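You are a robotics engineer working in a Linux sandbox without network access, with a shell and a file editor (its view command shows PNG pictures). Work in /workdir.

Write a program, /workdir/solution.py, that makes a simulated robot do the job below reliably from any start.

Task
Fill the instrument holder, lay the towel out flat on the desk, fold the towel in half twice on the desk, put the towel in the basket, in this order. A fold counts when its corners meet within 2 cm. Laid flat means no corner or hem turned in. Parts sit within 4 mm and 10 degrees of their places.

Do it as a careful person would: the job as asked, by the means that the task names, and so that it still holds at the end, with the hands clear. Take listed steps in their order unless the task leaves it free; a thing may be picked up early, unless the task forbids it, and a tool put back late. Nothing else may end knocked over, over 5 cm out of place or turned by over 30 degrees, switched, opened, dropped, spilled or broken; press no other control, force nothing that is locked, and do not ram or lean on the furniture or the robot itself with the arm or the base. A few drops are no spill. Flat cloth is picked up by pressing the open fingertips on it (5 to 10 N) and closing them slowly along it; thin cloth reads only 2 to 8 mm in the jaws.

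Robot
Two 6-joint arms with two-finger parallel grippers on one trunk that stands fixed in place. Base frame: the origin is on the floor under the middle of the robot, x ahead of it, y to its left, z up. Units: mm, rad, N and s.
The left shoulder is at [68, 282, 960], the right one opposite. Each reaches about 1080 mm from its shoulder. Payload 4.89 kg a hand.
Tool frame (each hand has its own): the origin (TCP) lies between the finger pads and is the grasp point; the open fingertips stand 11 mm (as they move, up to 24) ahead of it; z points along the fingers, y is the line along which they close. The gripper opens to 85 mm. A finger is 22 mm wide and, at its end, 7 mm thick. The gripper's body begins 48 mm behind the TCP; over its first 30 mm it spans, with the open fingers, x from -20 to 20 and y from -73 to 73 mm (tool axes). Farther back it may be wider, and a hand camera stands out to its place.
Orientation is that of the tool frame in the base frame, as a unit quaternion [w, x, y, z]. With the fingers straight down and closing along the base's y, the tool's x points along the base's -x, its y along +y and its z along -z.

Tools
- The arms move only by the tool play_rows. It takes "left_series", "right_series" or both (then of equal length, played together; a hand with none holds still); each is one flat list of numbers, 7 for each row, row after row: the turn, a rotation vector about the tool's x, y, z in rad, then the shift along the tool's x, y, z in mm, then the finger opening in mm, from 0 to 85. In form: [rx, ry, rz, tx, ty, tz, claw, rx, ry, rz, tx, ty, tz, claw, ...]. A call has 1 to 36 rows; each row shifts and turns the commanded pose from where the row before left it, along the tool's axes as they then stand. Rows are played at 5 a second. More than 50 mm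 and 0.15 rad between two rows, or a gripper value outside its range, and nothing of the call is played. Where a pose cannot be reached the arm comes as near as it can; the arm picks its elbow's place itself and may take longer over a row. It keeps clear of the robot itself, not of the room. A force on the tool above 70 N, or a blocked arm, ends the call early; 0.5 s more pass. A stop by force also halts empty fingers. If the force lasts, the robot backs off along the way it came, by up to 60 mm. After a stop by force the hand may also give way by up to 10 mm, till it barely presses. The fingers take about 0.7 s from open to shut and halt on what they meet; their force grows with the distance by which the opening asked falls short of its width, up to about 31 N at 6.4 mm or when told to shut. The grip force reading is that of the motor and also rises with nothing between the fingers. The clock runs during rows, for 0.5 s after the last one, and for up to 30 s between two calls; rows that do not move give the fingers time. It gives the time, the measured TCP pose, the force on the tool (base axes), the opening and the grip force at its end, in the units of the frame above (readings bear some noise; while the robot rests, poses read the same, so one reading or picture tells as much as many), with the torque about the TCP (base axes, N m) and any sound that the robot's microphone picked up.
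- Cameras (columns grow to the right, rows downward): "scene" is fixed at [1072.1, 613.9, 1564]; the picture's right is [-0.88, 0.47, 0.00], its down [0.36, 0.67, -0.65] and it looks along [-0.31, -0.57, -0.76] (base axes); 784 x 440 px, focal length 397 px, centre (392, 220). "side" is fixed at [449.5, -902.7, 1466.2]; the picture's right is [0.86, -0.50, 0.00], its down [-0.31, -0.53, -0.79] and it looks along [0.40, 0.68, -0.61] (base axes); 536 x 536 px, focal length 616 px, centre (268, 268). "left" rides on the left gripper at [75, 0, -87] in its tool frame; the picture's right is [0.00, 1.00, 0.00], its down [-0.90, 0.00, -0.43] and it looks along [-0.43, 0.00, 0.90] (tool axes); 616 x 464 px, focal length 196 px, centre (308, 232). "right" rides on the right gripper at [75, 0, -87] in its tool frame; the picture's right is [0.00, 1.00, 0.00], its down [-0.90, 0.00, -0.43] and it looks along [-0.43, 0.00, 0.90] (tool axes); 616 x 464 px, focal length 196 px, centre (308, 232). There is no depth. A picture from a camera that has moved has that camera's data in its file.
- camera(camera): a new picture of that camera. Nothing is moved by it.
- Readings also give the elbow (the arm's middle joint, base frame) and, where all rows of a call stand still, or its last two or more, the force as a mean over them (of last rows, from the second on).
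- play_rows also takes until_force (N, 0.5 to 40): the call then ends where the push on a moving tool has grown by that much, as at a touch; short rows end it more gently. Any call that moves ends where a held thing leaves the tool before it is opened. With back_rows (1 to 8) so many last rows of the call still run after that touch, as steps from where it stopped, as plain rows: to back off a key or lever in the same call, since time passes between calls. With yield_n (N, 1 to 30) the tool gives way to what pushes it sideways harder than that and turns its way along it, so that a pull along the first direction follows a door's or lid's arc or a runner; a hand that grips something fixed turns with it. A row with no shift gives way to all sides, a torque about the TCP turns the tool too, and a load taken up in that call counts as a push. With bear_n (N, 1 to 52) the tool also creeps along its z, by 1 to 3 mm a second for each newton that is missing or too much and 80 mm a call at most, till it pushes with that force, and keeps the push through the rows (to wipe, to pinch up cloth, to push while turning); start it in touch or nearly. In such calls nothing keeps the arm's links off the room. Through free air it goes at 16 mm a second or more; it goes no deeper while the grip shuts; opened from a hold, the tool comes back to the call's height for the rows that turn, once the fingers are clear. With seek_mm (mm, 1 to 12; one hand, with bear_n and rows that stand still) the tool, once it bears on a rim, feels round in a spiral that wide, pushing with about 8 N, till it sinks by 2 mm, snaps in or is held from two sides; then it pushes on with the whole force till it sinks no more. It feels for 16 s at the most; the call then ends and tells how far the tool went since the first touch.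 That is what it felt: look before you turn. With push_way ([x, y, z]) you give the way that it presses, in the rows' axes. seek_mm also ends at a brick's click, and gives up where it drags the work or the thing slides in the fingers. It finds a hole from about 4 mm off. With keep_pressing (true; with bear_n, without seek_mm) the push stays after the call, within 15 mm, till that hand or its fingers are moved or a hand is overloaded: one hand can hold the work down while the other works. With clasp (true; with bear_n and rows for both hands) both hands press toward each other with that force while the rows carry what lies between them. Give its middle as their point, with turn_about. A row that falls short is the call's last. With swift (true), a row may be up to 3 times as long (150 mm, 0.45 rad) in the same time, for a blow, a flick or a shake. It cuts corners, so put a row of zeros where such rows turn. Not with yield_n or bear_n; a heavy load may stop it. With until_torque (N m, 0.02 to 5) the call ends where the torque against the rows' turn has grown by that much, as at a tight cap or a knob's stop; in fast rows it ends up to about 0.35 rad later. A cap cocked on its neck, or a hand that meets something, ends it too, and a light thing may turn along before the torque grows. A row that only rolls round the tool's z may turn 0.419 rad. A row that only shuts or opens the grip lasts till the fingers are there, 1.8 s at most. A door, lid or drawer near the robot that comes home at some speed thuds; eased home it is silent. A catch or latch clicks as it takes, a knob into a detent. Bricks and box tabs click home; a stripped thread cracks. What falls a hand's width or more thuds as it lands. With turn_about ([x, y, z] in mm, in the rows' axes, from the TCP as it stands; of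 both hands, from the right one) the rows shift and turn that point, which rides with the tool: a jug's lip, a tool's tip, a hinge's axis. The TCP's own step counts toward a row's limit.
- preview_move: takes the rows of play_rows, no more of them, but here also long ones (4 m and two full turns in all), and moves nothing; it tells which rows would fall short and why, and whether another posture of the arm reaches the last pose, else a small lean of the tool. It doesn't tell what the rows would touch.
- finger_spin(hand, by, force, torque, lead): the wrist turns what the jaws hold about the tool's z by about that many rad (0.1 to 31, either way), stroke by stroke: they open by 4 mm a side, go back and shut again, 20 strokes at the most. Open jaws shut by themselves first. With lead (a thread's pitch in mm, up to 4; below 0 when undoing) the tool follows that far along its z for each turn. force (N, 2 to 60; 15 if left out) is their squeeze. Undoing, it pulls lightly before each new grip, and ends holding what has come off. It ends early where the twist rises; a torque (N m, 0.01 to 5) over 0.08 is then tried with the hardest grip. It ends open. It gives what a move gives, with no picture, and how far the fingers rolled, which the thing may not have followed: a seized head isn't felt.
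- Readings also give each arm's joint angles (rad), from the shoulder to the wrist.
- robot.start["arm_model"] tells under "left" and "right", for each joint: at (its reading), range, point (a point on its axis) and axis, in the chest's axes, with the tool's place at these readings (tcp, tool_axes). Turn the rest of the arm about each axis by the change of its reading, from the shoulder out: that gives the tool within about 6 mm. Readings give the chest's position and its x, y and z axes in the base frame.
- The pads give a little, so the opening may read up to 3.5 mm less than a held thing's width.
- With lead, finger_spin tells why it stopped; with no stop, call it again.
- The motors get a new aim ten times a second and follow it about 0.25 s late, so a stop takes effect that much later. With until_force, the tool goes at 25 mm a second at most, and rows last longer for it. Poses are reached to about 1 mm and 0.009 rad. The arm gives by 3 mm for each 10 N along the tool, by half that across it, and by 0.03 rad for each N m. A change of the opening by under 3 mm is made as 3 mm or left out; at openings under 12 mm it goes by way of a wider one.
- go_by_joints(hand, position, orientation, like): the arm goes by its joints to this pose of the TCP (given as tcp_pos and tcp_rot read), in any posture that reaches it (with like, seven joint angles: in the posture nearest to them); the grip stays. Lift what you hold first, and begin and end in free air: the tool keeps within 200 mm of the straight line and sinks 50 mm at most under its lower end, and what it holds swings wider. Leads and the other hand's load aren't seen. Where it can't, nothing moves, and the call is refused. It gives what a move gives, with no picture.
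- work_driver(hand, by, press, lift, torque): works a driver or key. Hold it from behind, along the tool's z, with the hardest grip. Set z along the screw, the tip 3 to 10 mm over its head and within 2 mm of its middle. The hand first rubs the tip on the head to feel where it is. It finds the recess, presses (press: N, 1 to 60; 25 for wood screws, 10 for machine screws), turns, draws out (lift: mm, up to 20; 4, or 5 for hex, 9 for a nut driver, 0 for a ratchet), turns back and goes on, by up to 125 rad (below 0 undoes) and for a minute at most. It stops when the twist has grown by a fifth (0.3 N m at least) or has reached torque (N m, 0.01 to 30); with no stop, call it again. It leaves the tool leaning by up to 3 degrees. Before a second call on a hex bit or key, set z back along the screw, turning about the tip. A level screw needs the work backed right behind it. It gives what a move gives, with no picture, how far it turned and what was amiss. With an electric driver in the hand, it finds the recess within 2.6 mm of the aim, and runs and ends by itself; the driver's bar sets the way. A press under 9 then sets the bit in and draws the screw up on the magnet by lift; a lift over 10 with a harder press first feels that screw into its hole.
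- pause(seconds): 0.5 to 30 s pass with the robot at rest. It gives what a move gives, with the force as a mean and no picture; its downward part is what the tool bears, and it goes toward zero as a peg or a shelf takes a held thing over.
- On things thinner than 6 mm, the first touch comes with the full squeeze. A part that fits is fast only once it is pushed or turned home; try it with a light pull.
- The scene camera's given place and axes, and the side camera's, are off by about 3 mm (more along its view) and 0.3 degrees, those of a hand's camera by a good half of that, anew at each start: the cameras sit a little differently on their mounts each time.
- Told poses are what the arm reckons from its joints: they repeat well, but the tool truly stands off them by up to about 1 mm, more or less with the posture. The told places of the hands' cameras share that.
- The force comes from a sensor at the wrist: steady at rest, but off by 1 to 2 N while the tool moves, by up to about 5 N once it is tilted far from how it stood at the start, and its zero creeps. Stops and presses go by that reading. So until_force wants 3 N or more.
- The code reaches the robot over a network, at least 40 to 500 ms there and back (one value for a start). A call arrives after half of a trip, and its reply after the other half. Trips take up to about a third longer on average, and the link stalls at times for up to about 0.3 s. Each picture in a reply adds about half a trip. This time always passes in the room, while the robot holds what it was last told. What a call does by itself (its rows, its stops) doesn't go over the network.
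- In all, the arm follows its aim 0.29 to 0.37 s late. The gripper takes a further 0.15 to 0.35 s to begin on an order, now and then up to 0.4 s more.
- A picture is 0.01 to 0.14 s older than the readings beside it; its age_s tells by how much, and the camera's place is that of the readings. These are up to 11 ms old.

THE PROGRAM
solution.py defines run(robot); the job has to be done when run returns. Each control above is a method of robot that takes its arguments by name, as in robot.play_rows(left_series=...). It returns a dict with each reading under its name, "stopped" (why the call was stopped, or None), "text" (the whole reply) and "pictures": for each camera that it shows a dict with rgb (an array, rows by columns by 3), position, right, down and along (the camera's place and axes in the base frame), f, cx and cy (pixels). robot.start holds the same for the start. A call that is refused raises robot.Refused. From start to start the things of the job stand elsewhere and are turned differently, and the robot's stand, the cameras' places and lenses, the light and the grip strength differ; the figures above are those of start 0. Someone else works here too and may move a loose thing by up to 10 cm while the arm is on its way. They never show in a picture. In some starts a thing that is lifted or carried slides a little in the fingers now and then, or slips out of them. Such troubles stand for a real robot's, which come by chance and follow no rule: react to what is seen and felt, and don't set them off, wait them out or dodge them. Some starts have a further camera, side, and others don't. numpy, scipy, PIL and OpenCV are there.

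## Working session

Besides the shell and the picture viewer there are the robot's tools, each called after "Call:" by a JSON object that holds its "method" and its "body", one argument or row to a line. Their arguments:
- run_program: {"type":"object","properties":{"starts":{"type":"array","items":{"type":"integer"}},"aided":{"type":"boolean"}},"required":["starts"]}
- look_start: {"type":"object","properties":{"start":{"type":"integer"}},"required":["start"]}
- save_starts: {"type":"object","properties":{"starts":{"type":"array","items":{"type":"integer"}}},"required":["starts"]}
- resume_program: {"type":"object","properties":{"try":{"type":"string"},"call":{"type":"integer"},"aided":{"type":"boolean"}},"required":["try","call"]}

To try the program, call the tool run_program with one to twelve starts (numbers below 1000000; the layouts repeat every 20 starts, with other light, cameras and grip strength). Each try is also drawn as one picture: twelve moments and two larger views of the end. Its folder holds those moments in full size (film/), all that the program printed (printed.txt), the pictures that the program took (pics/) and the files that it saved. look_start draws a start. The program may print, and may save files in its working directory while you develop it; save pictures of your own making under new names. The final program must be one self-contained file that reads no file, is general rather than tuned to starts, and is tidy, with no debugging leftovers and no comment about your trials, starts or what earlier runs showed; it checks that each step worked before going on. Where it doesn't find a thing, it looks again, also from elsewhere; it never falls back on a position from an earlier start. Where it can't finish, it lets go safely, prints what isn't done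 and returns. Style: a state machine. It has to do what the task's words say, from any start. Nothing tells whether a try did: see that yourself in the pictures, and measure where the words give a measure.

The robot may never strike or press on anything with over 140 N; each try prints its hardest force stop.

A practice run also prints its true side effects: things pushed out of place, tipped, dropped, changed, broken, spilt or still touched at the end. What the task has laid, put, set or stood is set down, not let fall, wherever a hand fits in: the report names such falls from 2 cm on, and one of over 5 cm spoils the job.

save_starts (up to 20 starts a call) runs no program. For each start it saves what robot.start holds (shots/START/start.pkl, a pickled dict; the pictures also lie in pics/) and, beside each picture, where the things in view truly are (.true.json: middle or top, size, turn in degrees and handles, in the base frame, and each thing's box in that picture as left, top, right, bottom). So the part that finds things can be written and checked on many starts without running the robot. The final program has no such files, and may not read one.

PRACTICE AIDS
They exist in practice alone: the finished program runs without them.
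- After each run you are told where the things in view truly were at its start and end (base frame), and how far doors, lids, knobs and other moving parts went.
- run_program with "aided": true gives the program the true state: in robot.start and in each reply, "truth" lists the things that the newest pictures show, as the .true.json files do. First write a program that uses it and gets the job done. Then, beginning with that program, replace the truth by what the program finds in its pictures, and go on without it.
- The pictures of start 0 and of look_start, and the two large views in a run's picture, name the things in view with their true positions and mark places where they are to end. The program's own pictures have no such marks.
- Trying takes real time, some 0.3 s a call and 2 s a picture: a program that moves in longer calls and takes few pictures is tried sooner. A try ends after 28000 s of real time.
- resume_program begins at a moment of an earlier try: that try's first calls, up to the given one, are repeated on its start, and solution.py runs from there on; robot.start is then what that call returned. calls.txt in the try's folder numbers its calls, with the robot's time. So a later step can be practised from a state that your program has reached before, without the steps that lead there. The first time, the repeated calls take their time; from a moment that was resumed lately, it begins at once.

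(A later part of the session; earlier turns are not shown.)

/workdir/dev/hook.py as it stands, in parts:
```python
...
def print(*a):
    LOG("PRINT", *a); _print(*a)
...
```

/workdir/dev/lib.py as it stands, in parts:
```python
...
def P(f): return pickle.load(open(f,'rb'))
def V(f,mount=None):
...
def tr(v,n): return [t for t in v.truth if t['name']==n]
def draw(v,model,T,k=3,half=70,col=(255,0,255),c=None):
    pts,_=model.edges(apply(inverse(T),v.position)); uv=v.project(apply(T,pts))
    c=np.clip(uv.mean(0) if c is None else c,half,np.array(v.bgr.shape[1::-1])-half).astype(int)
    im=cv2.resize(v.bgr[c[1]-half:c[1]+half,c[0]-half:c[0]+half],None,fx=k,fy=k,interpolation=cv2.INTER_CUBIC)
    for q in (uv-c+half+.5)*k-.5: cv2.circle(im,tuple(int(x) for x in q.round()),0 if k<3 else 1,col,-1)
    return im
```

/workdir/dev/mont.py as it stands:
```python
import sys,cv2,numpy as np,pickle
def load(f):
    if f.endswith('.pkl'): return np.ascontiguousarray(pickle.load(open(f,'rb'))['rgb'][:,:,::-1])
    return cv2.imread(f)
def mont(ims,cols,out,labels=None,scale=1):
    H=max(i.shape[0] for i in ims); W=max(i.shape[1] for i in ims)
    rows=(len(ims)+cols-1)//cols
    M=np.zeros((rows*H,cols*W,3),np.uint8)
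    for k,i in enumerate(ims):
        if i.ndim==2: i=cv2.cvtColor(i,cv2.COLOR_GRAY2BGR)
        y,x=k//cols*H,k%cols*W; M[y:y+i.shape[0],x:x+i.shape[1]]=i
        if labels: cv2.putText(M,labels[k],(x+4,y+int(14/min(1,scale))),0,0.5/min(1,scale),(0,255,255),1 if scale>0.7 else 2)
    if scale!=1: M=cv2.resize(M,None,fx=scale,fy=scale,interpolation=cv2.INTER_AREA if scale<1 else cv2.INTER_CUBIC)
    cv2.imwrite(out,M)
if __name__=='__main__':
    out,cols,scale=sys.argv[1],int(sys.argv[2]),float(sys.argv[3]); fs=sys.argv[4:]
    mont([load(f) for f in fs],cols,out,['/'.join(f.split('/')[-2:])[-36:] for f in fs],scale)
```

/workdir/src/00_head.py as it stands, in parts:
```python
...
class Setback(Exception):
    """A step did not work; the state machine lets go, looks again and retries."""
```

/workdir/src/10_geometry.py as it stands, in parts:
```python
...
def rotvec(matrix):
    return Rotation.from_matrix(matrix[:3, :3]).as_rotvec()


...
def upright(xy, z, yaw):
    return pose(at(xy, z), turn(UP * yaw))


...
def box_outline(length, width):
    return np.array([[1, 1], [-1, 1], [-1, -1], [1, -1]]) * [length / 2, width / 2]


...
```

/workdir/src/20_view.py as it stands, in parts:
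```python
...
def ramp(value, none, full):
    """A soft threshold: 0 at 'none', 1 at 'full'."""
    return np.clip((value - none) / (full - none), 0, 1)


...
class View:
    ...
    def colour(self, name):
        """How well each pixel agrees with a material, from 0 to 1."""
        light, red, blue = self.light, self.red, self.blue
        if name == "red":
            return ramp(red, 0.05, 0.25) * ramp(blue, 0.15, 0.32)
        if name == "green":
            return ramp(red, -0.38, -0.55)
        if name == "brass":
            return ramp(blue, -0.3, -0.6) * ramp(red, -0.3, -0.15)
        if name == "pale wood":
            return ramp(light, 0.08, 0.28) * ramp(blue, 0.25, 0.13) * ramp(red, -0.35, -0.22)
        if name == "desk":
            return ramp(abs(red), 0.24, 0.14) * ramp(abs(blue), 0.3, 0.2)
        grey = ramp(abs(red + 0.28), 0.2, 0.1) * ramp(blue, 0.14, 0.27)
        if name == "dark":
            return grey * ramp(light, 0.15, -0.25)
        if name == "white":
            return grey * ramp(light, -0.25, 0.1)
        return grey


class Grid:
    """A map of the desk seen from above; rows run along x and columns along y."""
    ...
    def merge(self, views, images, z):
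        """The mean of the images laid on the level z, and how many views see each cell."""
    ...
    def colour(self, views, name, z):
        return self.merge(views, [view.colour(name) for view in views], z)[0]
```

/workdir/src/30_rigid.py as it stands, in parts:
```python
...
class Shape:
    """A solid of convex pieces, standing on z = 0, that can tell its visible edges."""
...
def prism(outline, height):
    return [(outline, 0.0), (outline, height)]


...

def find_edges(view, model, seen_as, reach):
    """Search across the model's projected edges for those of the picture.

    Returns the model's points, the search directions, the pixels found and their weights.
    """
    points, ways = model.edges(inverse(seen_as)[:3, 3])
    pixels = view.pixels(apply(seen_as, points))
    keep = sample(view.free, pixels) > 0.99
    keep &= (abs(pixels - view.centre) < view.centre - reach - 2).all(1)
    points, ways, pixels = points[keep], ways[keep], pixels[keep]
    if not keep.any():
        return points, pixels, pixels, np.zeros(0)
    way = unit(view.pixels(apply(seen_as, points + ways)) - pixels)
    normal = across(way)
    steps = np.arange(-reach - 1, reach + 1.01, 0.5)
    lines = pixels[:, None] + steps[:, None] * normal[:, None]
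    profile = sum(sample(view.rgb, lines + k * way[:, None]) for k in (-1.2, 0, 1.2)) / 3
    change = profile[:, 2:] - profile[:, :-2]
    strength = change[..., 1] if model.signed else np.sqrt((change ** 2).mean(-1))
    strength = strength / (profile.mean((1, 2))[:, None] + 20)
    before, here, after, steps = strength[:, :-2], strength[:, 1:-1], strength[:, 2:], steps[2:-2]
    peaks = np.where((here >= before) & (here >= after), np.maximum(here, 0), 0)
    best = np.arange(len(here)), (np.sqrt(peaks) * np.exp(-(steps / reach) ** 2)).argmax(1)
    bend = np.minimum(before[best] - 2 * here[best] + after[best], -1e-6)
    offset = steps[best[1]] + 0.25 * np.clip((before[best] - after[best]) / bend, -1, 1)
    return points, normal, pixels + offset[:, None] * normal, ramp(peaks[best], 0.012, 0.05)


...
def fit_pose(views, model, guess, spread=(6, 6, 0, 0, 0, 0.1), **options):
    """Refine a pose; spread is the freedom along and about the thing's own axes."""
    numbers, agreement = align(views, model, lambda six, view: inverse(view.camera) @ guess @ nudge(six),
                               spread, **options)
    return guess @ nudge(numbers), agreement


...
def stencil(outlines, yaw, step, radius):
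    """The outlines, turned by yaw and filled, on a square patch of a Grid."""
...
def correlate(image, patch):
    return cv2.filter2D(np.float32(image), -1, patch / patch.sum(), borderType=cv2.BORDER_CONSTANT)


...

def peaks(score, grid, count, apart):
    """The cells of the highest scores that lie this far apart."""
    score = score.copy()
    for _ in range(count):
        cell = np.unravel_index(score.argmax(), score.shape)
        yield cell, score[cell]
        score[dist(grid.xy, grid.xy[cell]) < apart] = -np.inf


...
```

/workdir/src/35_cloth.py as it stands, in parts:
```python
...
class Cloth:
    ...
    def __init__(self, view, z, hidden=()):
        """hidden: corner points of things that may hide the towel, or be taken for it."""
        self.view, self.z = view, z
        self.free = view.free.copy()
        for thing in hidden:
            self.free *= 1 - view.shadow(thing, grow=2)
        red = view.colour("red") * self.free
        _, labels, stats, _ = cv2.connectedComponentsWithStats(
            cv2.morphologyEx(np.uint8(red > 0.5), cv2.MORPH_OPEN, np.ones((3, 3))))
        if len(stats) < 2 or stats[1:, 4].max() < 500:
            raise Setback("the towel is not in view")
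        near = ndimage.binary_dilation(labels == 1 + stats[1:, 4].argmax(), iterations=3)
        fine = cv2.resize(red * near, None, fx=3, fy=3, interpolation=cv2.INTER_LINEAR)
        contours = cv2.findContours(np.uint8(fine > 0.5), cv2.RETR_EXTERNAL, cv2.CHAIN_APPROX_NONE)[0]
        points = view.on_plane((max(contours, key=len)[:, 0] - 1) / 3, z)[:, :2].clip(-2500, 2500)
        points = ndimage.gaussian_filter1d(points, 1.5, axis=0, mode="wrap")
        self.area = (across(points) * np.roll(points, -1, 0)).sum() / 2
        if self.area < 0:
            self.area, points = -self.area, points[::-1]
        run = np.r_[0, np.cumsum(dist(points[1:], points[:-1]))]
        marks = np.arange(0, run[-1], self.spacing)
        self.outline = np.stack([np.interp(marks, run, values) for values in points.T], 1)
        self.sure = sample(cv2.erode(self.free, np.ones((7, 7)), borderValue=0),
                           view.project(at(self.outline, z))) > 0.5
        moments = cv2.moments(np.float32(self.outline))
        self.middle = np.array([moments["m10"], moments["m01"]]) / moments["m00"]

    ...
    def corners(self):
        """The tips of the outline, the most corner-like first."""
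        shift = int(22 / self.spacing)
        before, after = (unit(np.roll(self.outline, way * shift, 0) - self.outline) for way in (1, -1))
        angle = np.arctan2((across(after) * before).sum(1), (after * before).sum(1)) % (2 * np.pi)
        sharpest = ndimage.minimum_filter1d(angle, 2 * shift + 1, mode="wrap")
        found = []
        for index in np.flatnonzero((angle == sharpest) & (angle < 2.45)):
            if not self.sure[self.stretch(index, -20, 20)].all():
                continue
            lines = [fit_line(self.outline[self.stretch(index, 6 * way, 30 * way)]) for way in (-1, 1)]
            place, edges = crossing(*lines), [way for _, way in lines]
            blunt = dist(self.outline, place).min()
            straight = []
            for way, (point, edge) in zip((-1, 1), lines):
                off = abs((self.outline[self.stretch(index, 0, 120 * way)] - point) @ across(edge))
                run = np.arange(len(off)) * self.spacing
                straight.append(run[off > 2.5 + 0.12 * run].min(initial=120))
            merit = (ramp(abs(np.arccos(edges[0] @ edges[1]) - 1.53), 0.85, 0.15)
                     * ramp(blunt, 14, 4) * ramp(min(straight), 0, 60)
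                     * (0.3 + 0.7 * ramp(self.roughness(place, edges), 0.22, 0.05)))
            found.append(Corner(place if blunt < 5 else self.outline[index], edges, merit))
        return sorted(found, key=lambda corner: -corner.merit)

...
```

View /workdir/v/a.png

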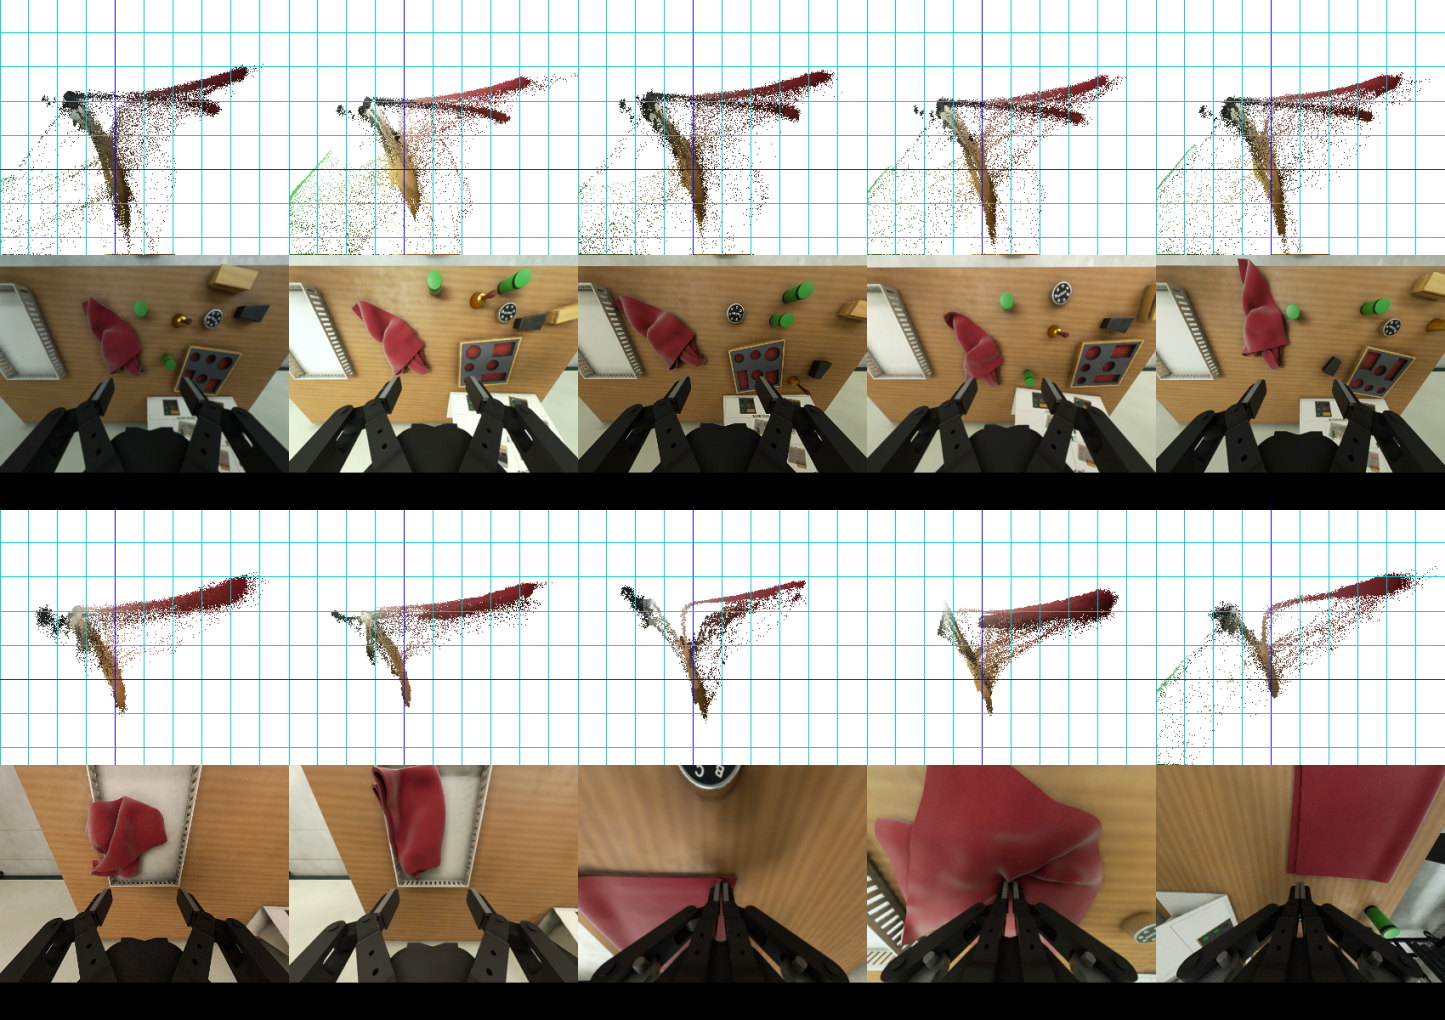

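```bash
cd /workdir && python3 - <<'E'
import re
def sub(f,a,b):
    s=open(f).read(); assert s.count(a)==1,(f,a,s.count(a)); open(f,'w').write(s.replace(a,b))
sub('src/20_view.py','''        if name == "green":''','''        if name == "towel":  # red with a pale sheen; 0.5 lies midway on a blurred border
            tint = (red + 0.6 * blue) * ramp(blue, 0.0, 0.15)
            border = np.maximum(0.42 * cv2.dilate(tint, np.ones((7, 7))), 0.17)
            return np.maximum(ramp(tint, 0, 2 * border), cv2.erode(tint, np.ones((5, 5))) > 0.17)
        if name == "green":''')
sub('src/35_cloth.py','view.colour("red") * self.free','view.colour("towel") * self.free')
sub('src/35_cloth.py','run[off > 2.5 + 0.12 * run]','run[(run > 8) & (off > 2.5 + 0.12 * run)]')
sub('src/30_rigid.py','''def find_edges(''','''class Basket:
    size, top, floor = (300, 210), 40.0, 4.0
    shape = Shape(prism(box_outline(*size), top))


def find_edges(''')
sub('src/30_rigid.py','''def peaks(score''','''def spot_basket(views, grid, desk_z):
    """The pose of the white basket on the wooden desk, and how well its edges agree."""
    white, red = (grid.colour(views, name, desk_z + Basket.top) for name in ("grey", "towel"))
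    best = (-np.inf, None)
    for yaw in np.radians(np.arange(-90, 90, 4)):
        body, halo = (stencil([box_outline(*np.add(Basket.size, more))], yaw, grid.step, 220)
                      for more in (0, 40))
        score = correlate(white + 0.7 * red, body) - correlate(white, halo - body)
        if score.max() > best[0]:
            best = score.max(), upright(grid.xy.reshape(-1, 2)[score.argmax()], desk_z, yaw)
    place, agreement = fit_pose(views, Basket.shape, best[1])
    return place, agreement * (best[0] > 0.35)


def spot_edge(views, desk_z):
    """The x of the desk's near edge, where wood gives way to the grey floor."""
    grid = Grid((400, -300), (800, 400), 1.0)
    wood, count = grid.merge(views, [ramp(view.blue, 0.34, 0.12) for view in views], desk_z)
    rise = np.percentile((wood[8:] - wood[:-8]) * (count[:-8] > 0.9), 70, axis=1)
    weight = np.maximum(rise - rise.max() / 2, 0)
    if rise.max() < 0.4:
        raise Setback("the desk's edge is not in view")
    return weight @ grid.xy[4:-4, 0, 0] / weight.sum()


def peaks(score''')
E
cat > dev/sub.py <<'E'
def sub(f,a,b):
    f='/workdir/'+f; s=open(f).read(); assert s.count(a)==1,(f,a,s.count(a)); open(f,'w').write(s.replace(a,b))
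def between(f,a,z,b):
    f='/workdir/'+f; s=open(f).read(); assert s.count(a)==1,(f,a,s.count(a)); i=s.index(a); j=s.index(z,i+1) if z else len(s); open(f,'w').write(s[:i]+b+s[j:])
E
python3 - <<'E'
exec(open('/workdir/dev/lib.py').read())
cal=P('dev/cal.pkl'); print(list(cal)[:2])
for k in cal:
    d=k if isinstance(k,str) else f'runs/006_start{k}'
    vs=[V(f'{d}/s0{i}_left.pkl',cal[k][0]) for i in (1,2,3)]
    print(k,round(spot_edge(vs,740),1),end='; ')
ims=[]
for f in glob.glob('runs/009*/s018_right.pkl'):
    v=V(f); T,a=spot_basket([v],Grid((500,-800),(1150,0),4),740); print(f,T[:3,3],np.degrees(rotvec(T)[2]),a,[t['centre'] for t in tr(v,'basket') if 'centre' in t]); ims.append(draw(v,Basket.shape,T,2,160))
mont(ims[:2],2,'v/b.png')
E
python3 dev/t_cloth.py c runs/006_start{0,1,2,3,5,8,9,11,13,14}/s03_left.pkl
```

```text
['/workdir/runs/006_start0', '/workdir/runs/006_start1']
/workdir/runs/006_start0 592.2; /workdir/runs/006_start1 593.0; /workdir/runs/006_start11 592.9; /workdir/runs/006_start13 591.7; /workdir/runs/006_start14 593.0; /workdir/runs/006_start17 593.3; /workdir/runs/006_start19 593.9; /workdir/runs/006_start2 592.2; /workdir/runs/006_start3 592.3; /workdir/runs/006_start5 591.9; /workdir/runs/006_start8 593.3; /workdir/runs/006_start9 593.5; runs/009_start66/s018_right.pkl [ 817.51 -419.41  740.  ] -1.32181430870423 0.6361201 [[790.0, -420.0, 760.0]]
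runs/009_start106/s018_right.pkl [ 819.73 -420.76  740.  ] 0.1143791338986848 0.8121977 [[790.0, -420.0, 760.0]]
runs/009_start46/s018_right.pkl [ 786.4  -431.93  740.  ] -0.49029529418158324 0.7244898 [[786.0, -431.0, 760.0]]
runs/009_start6/s018_right.pkl [ 792.41 -418.55  740.  ] 0.01013040550389985 0.80440784 [[790.0, -420.0, 760.0]]
```

View /workdir/v/a.png

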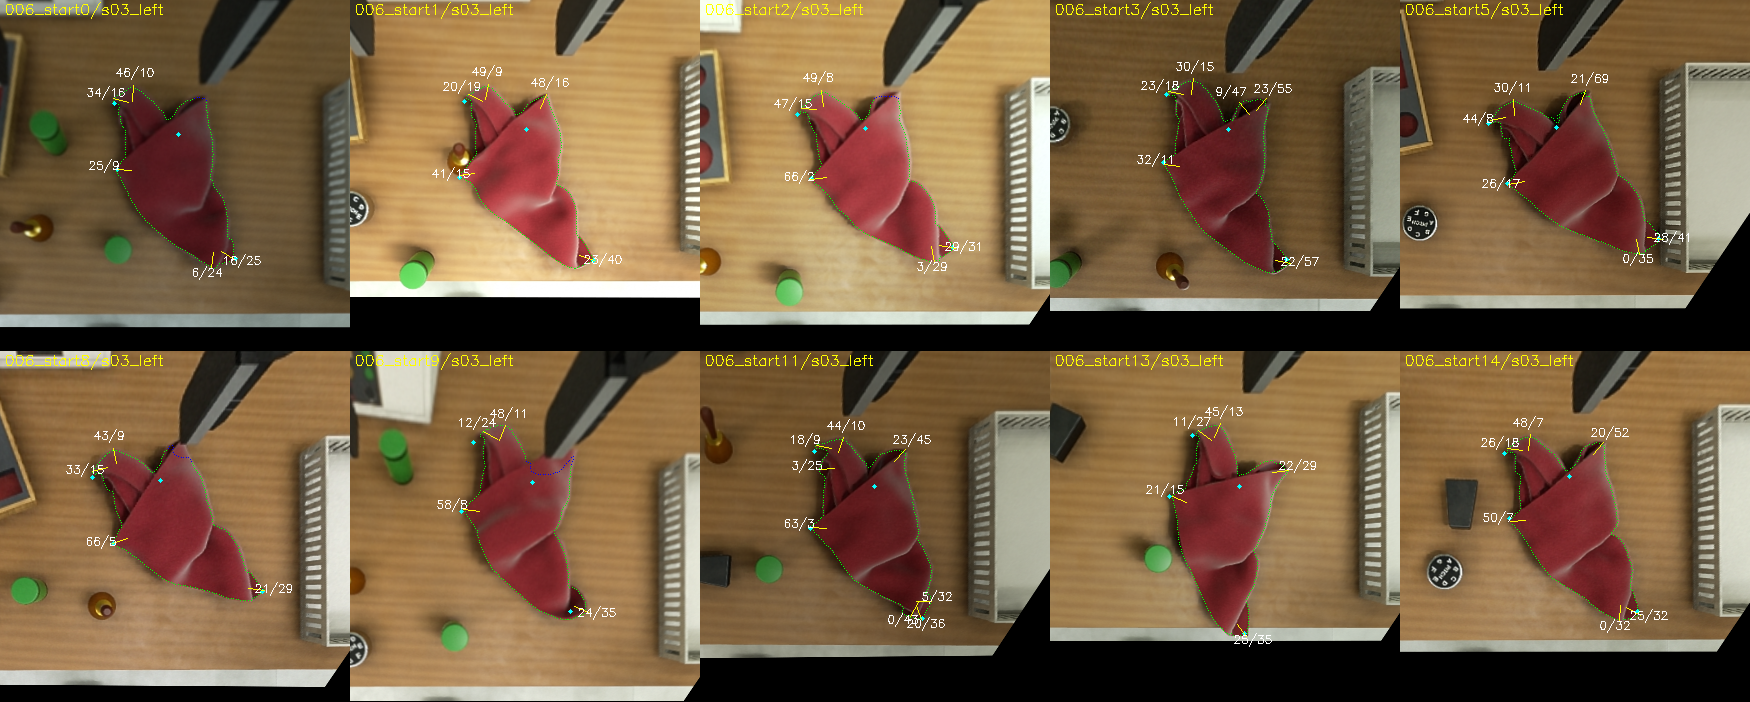

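```bash
cd /workdir && ls && wc -l src/*.py dev/*.py && cat src/00_head.py src/10_geometry.py
```

```text
dev
pics
runs
shots
solution.py
src
start0
v
   22 src/00_head.py
  185 src/10_geometry.py
  119 src/20_view.py
  293 src/30_rigid.py
  102 src/35_cloth.py
   76 src/40_robot.py
   82 dev/base0.py
   10 dev/build.py
   60 dev/common.py
   31 dev/e1.py
    4 dev/e2.py
   54 dev/e3.py
   14 dev/e4.py
   20 dev/e5.py
   30 dev/e6.py
   12 dev/geo.py
   42 dev/hook.py
   23 dev/lib.py
   17 dev/mont.py
    4 dev/sub.py
   15 dev/t_cal.py
   25 dev/t_cloth.py
   11 dev/t_col.py
   22 dev/t_lay.py
   18 dev/t_parts.py
    6 dev/t_reach.py
 1297 total
"""Fill the instrument holder, spread the towel, fold it twice and put it in the basket.

The job is a state machine (class Job, at the end).  Every state looks first, acts, and
checks the outcome by camera, jaw width or force before it names the next state.
Units are mm, rad and N; a pose is a 4 x 4 matrix in the base frame.
"""
import itertools

import cv2
import numpy as np
from scipy import ndimage
from scipy.spatial import ConvexHull
from scipy.spatial.transform import Rotation

SIDE = {"left": 1, "right": -1}
OTHER = {"left": "right", "right": "left"}
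UP = np.array([0.0, 0.0, 1.0])
OPEN = 85.0


class Setback(Exception):
    """A step did not work; the state machine lets go, looks again and retries."""
# ---------------------------------------------------------------------------- geometry

def unit(v):
    v = np.asarray(v, float)
    return v / np.maximum(np.linalg.norm(v, axis=-1, keepdims=True), 1e-9)


def dist(a, b):
    """Distance seen from above."""
    return np.linalg.norm(np.asarray(a)[..., :2] - np.asarray(b)[..., :2], axis=-1)


def wrap(angle):
    return (angle + np.pi) % (2 * np.pi) - np.pi


def heading(v):
    return np.arctan2(v[1], v[0])


def towards(angle):
    return np.array([np.cos(angle), np.sin(angle)])


def across(v):
    """The vector(s) turned by a quarter turn to the left."""
    v = np.asarray(v)
    return np.stack([-v[..., 1], v[..., 0]], -1)


def at(xy, z):
    """The point(s) xy at height z."""
    xy = np.asarray(xy, float)[..., :2]
    return np.concatenate([xy, np.broadcast_to(z, xy.shape[:-1])[..., None]], -1)


def turn(rotvec):
    return Rotation.from_rotvec(rotvec).as_matrix()


def rotvec(matrix):
    return Rotation.from_matrix(matrix[:3, :3]).as_rotvec()


def pose(position=(0, 0, 0), rotation=np.eye(3)):
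    matrix = np.eye(4)
    matrix[:3, :3], matrix[:3, 3] = rotation[:3, :3], position
    return matrix


def upright(xy, z, yaw):
    return pose(at(xy, z), turn(UP * yaw))


def nudge(six):
    """The pose of a small shift (first three numbers) and turn (last three)."""
    return pose(six[:3], turn(six[3:]))


def shifted(matrix, by):
    return pose(matrix[:3, 3] + by, matrix)


def at_height(matrix, z):
    return pose(at(matrix[:3, 3], z), matrix)


def inverse(matrix):
    return pose(-matrix[:3, :3].T @ matrix[:3, 3], matrix[:3, :3].T)


def apply(matrix, points):
    return np.asarray(points, float) @ matrix[:3, :3].T + matrix[:3, 3]


def blend(a, b, share):
    """The pose that lies this share of the way from a to b."""
    return pose(a[:3, 3] + share * (b[:3, 3] - a[:3, 3]),
                a[:3, :3] @ turn(share * rotvec(inverse(a) @ b)))


def pointing(yaw, lean=0.0, lean_to=None):
    """Fingers down, the camera looking along yaw, the fingertips swung out towards lean_to."""
    way = towards(yaw if lean_to is None else lean_to)
    return turn(-lean * at(across(way), 0.0)) @ turn(UP * yaw) @ np.diag([-1.0, 1.0, -1.0])


def box_outline(length, width):
    return np.array([[1, 1], [-1, 1], [-1, -1], [1, -1]]) * [length / 2, width / 2]


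def circle(radius, count=40):
    return radius * towards(np.linspace(0, 2 * np.pi, count, endpoint=False)).T


def footprint(place, outline):
    return apply(place, at(outline, 0.0))[:, :2]


def hull_of(points):
    """The anticlockwise convex outline of the points, seen from above."""
    points = np.asarray(points)[:, :2]
    return points[ConvexHull(points).vertices]


def outside(points, polygon):
    """How far each point lies outside a convex anticlockwise polygon (negative: inside)."""
    normals = -across(unit(np.roll(polygon, -1, 0) - polygon))
    return (np.asarray(points)[..., :2] @ normals.T - (polygon * normals).sum(1)).max(-1)


# ------------------------------------------------------------------ the robot's own shape

def fingertip(opening):
    """How far the fingertips stand ahead of the TCP: they swing forward as they shut."""
    return 11 + 0.546 * (np.sqrt(57.15 ** 2 - (min(opening, OPEN) / 2 + 4) ** 2) - 33.2)


def gripper_pieces(opening):
    """Convex pieces of fingers and palm, as corner points in the tool frame."""
    tip, half = fingertip(opening), opening / 2
    links = [(11, [(half, tip), (half + 8, tip), (half, tip - 38), (half + 10, tip - 38)]),
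             (14, [(half + 4, tip - 22), (half + 15, tip - 22), (half, tip - 48),
                   (half + 31, tip - 48), (half + 31, tip - 60)]),
             (20, [(half - 2, tip - 46), (half + 29, tip - 52), (73, -80), (5, -80)])]
    pieces = [[(x, side * y, z) for x in (-depth, depth) for y, z in section]
              for side in (1, -1) for depth, section in links]
    pieces.append([(x, y, z) for y in (-30, 30)
                   for x, z in ((-20, -52), (20, -52), (38, -70), (38, -86), (-30, -86))])
    return [np.array(piece, float) for piece in pieces]


def hand_points(opening):
    """Points all over the hand, camera and wrist included, in the tool frame."""
    cube = np.array(list(itertools.product((-1, 1), repeat=3)), float)
    pieces = gripper_pieces(opening) + [cube * 23 + (84, 0, -104), cube * 26 + (-52, 0, -125),
                                        cube * (38, 38, 60) + (0, 0, -150)]
    return np.array([a + share * (b - a) for piece in pieces
                     for a, b in itertools.combinations(piece, 2) for share in (0, 0.33, 0.67, 1)])


class Arm:
    """What one arm can reach, from the link lengths that the robot reports."""

    def __init__(self, start, hand):
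        model = start["arm_model"][hand]
        point, axis = np.array(model["point"]), np.array(model["axis"])
        self.base = point[0] + start["chest position"]
        self.offset = (point[5] - point[0]) @ axis[1]
        self.wrist = abs((point[6] - point[5]) @ axis[5])
        self.tool = abs((model["tcp"] - point[5]) @ axis[6])
        self.length = sum(np.linalg.norm(np.cross(point[b] - point[a], axis[1]))
                          for a, b in ((1, 3), (3, 4)))

    def posture(self, goal):
        """Reach to spare, roll of the last joint, and height of the wrist's lowest joint."""
        z = goal[:3, 2]
        centre = goal[:3, 3] - self.tool * z - self.base
        pan = heading(centre) - np.arcsin(np.clip(self.offset / np.hypot(*centre[:2]), -1, 1))
        link = unit(np.cross(z, at(across(towards(pan)), 0.0)))
        forearm_end = centre - self.wrist * link
        spare = self.length - np.hypot(forearm_end[:2] @ towards(pan), forearm_end[2])
        roll = np.arctan2(np.cross(link, goal[:3, 0]) @ z, -link @ goal[:3, 0])
        return spare, roll, min(centre[2], forearm_end[2]) + self.base[2]

    def reaches(self, goal, spare=10.0):
        left, roll, _ = self.posture(goal)
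        return left > spare and abs(roll) < 2.9

    def outward(self, position):
        return heading(np.asarray(position)[:2] - self.base[:2])

    def leaned(self, goal, spare=14.0):
        """The pose with its fingers swung outward just enough to come within reach."""
        axis = -at(across(towards(self.outward(goal[:3, 3]))), 0.0)
        tries = (pose(goal[:3, 3], turn(axis * lean) @ goal[:3, :3])
                 for lean in np.arange(0, 1.45, 0.025))
        best = (-np.inf, goal)
        for option in tries:
            left = self.posture(option)[0]
            if left > spare:
                return option
            if left > best[0]:
                best = (left, option)
        return best[1]
```

```bash
cd /workdir && cat src/20_view.py src/40_robot.py
```

```text
# ---------------------------------------------------------------------------- pictures

def ramp(value, none, full):
    """A soft threshold: 0 at 'none', 1 at 'full'."""
    return np.clip((value - none) / (full - none), 0, 1)


def sample(image, pixels):
    """The image's values at these (column, row) places; 0 outside it."""
    grid = np.asarray(pixels, np.float32)
    flat = np.clip(grid.reshape(len(grid), -1, 2), -1e4, 1e4)
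    values = cv2.remap(image, flat[..., 0], flat[..., 1], cv2.INTER_LINEAR)
    return values.reshape(grid.shape[:-1] + image.shape[2:])


class View:
    """One picture with its camera.  'free' marks the pixels that the own hand does not hide."""

    def __init__(self, picture, mount=np.eye(4), tool=None, opening=OPEN):
        axes = np.array([picture[name] for name in ("right", "down", "along")], float).T
        self.told = pose(picture["position"], turn(rotvec(axes)))
        self.camera = self.told @ mount
        self.tool = tool
        self.focal = picture["f"]
        self.centre = np.array([picture["cx"], picture["cy"]]) - 0.5
        self.rgb = cv2.GaussianBlur(np.asarray(picture["rgb"], np.float32), (0, 0), 0.8)
        self.free = np.ones(self.rgb.shape[:2], np.float32)
        if tool is not None:
            for piece in gripper_pieces(opening):
                self.free *= 1 - self.shadow(apply(tool, piece), grow=5)
        red, green, blue = np.moveaxis(np.log(self.rgb + 8), -1, 0)
        tones = np.dstack([green, red - green, blue - green])
        wood = (self.free > 0) & (abs(tones[..., 1] - 0.3) < 0.22) & (tones[..., 2] < -0.2)
        desk = np.median(tones[wood], 0) if wood.sum() > 2000 else (4.7, 0.26, -0.45)
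        # Brightness, redness and blueness against the desk's wood, which cancels colour casts.
        self.light, self.red, self.blue = np.moveaxis(tones - np.float32(desk), -1, 0).copy()

    @property
    def position(self):
        return self.camera[:3, 3]

    def pixels(self, seen):
        """Pixels of points given in the camera's frame."""
        return self.centre + self.focal * seen[..., :2] / np.maximum(seen[..., 2:], 1.0)

    def project(self, points):
        return self.pixels(apply(inverse(self.camera), points))

    def rays(self, pixels):
        return unit(at((np.asarray(pixels) - self.centre) / self.focal, 1.0)) @ self.camera[:3, :3].T

    def on_plane(self, pixels, z):
        rays = self.rays(pixels)
        return self.position + rays * (z - self.position[2]) / np.minimum(rays[..., 2:], -1e-3)

    def shadow(self, points, grow=0):
        """Mask of the pixels that a convex thing with these corners covers."""
        mask = np.zeros(self.rgb.shape[:2], np.float32)
        hull = cv2.convexHull(np.clip(self.project(points), -3e3, 3e3).round().astype(np.int32))
        cv2.fillConvexPoly(mask, hull, 1.0)
        if grow:
            cv2.polylines(mask, [hull], True, 1.0, 2 * grow)
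        return mask

    def colour(self, name):
        """How well each pixel agrees with a material, from 0 to 1."""
        light, red, blue = self.light, self.red, self.blue
        if name == "red":
            return ramp(red, 0.05, 0.25) * ramp(blue, 0.15, 0.32)
        if name == "towel":  # red with a pale sheen; 0.5 lies midway on a blurred border
            tint = (red + 0.6 * blue) * ramp(blue, 0.0, 0.15)
            border = np.maximum(0.42 * cv2.dilate(tint, np.ones((7, 7))), 0.17)
            return np.maximum(ramp(tint, 0, 2 * border), cv2.erode(tint, np.ones((5, 5))) > 0.17)
        if name == "green":
            return ramp(red, -0.38, -0.55)
        if name == "brass":
            return ramp(blue, -0.3, -0.6) * ramp(red, -0.3, -0.15)
        if name == "pale wood":
            return ramp(light, 0.08, 0.28) * ramp(blue, 0.25, 0.13) * ramp(red, -0.35, -0.22)
        if name == "desk":
            return ramp(abs(red), 0.24, 0.14) * ramp(abs(blue), 0.3, 0.2)
        grey = ramp(abs(red + 0.28), 0.2, 0.1) * ramp(blue, 0.14, 0.27)
        if name == "dark":
            return grey * ramp(light, 0.15, -0.25)
        if name == "white":
            return grey * ramp(light, -0.25, 0.1)
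        return grey


class Grid:
    """A map of the desk seen from above; rows run along x and columns along y."""

    def __init__(self, low, high, step):
        self.low, self.step = np.array(low[:2], float), step
        axes = [np.arange(a, b, step) for a, b in zip(low[:2], high[:2])]
        self.xy = np.stack(np.meshgrid(*axes, indexing="ij"), -1)

    @classmethod
    def around(cls, centre, radius, step):
        return cls(np.asarray(centre)[:2] - radius, np.asarray(centre)[:2] + radius, step)

    def cells(self, xy):
        """(column, row) of places on the desk."""
        return ((np.asarray(xy)[..., :2] - self.low) / self.step)[..., ::-1]

    def places(self, cells):
        return np.asarray(cells, float)[..., ::-1] * self.step + self.low

    def merge(self, views, images, z):
        """The mean of the images laid on the level z, and how many views see each cell."""
        total = count = 0
        for view, image in zip(views, images):
            pixels = view.project(at(self.xy, z))
            free = sample(view.free, pixels)
            total, count = total + free * sample(np.float32(image), pixels), count + free
        return total / np.maximum(count, 0.5), count

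    def colour(self, views, name, z):
        return self.merge(views, [view.colour(name) for view in views], z)[0]
# ------------------------------------------------------------------------- the controls

class Rig:
    """The robot's controls, in terms of poses in the base frame."""

    def __init__(self, robot):
        self.robot, self.reading = robot, robot.start
        self.arms = {hand: Arm(robot.start, hand) for hand in SIDE}
        self.claw = {hand: OPEN for hand in SIDE}        # the opening that the next rows ask for
        self.mount = {hand: np.eye(4) for hand in SIDE}  # how each camera sits off its told pose
        self.eye = {}

    def tool(self, hand):
        w, x, y, z = self.reading[hand + "_tcp_rot"]
        return pose(self.reading[hand + "_tcp_pos"], Rotation.from_quat([x, y, z, w]).as_matrix())

    def where(self, hand):
        return self.tool(hand)[:3, 3]

    def width(self, hand):
        return self.reading[hand + "_grip_width"]

    def force(self, hand):
        return np.array(self.reading.get(hand + "_mean force", self.reading[hand + "_force"]))

    def play(self, paths, **options):
        """Play equally long lists of (pose, opening); returns why they stopped early, if they did."""
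        for first in range(0, len(next(iter(paths.values()))), 36):
            series = {}
            for hand, path in paths.items():
                last, rows = self.tool(hand), []
                for goal, opening in path[first:first + 36]:
                    step = inverse(last) @ goal
                    rows += [*rotvec(step), *step[:3, 3], opening]
                    last, self.claw[hand] = goal, opening
                series[hand + "_series"] = [float(value) for value in rows]
            self.reading = self.robot.play_rows(**series, **options)
            if self.reading["stopped"]:
                return self.reading["stopped"]
        return None

    def move(self, *stations, step=45.0, swing=0.14, still=0, **options):
        """Go in straight lines through stations, each of which gives a pose for one or both hands."""
        last = {hand: self.tool(hand) for station in stations for hand in station}
        paths = {hand: [] for hand in last}
        for station in stations:
            goal = {**last, **station}
            legs = [inverse(last[hand]) @ goal[hand] for hand in last]
            rows = 1 + int(max(max(np.linalg.norm(leg[:3, 3]) / step, np.linalg.norm(rotvec(leg)) / swing)
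                               for leg in legs))
            for hand, path in paths.items():
                path += [(blend(last[hand], goal[hand], (row + 1) / rows), self.claw[hand])
                         for row in range(rows)]
            last = goal
        return self.play({hand: path + path[-1:] * still for hand, path in paths.items()}, **options)

    def go(self, hand, *poses, **options):
        return self.move(*({hand: goal} for goal in poses), **options)

    def jaws(self, hands, opening, rows=1, still=0, **options):
        """Work the fingers of these hands, over so many rows, while the arms stand."""
        paths = {}
        for hand in hands:
            openings = np.linspace(self.width(hand), opening, rows + 1)[1:].clip(0, OPEN)
            paths[hand] = [(self.tool(hand), value) for value in [*openings] + [opening] * still]
        return self.play(paths, **options)

    def rest(self, seconds=0.5):
        self.reading = self.robot.pause(seconds=seconds)

    def look(self, hand):
        """A picture from this hand's camera, placed by the tool's told pose."""
        picture, tool = dict(self.robot.camera(camera=hand)["pictures"][hand]), self.tool(hand)
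        eye = self.eye.setdefault(hand, apply(inverse(tool), picture["position"]))
        picture["position"] = apply(tool, eye)
        return View(picture, self.mount[hand], tool, self.width(hand))
```

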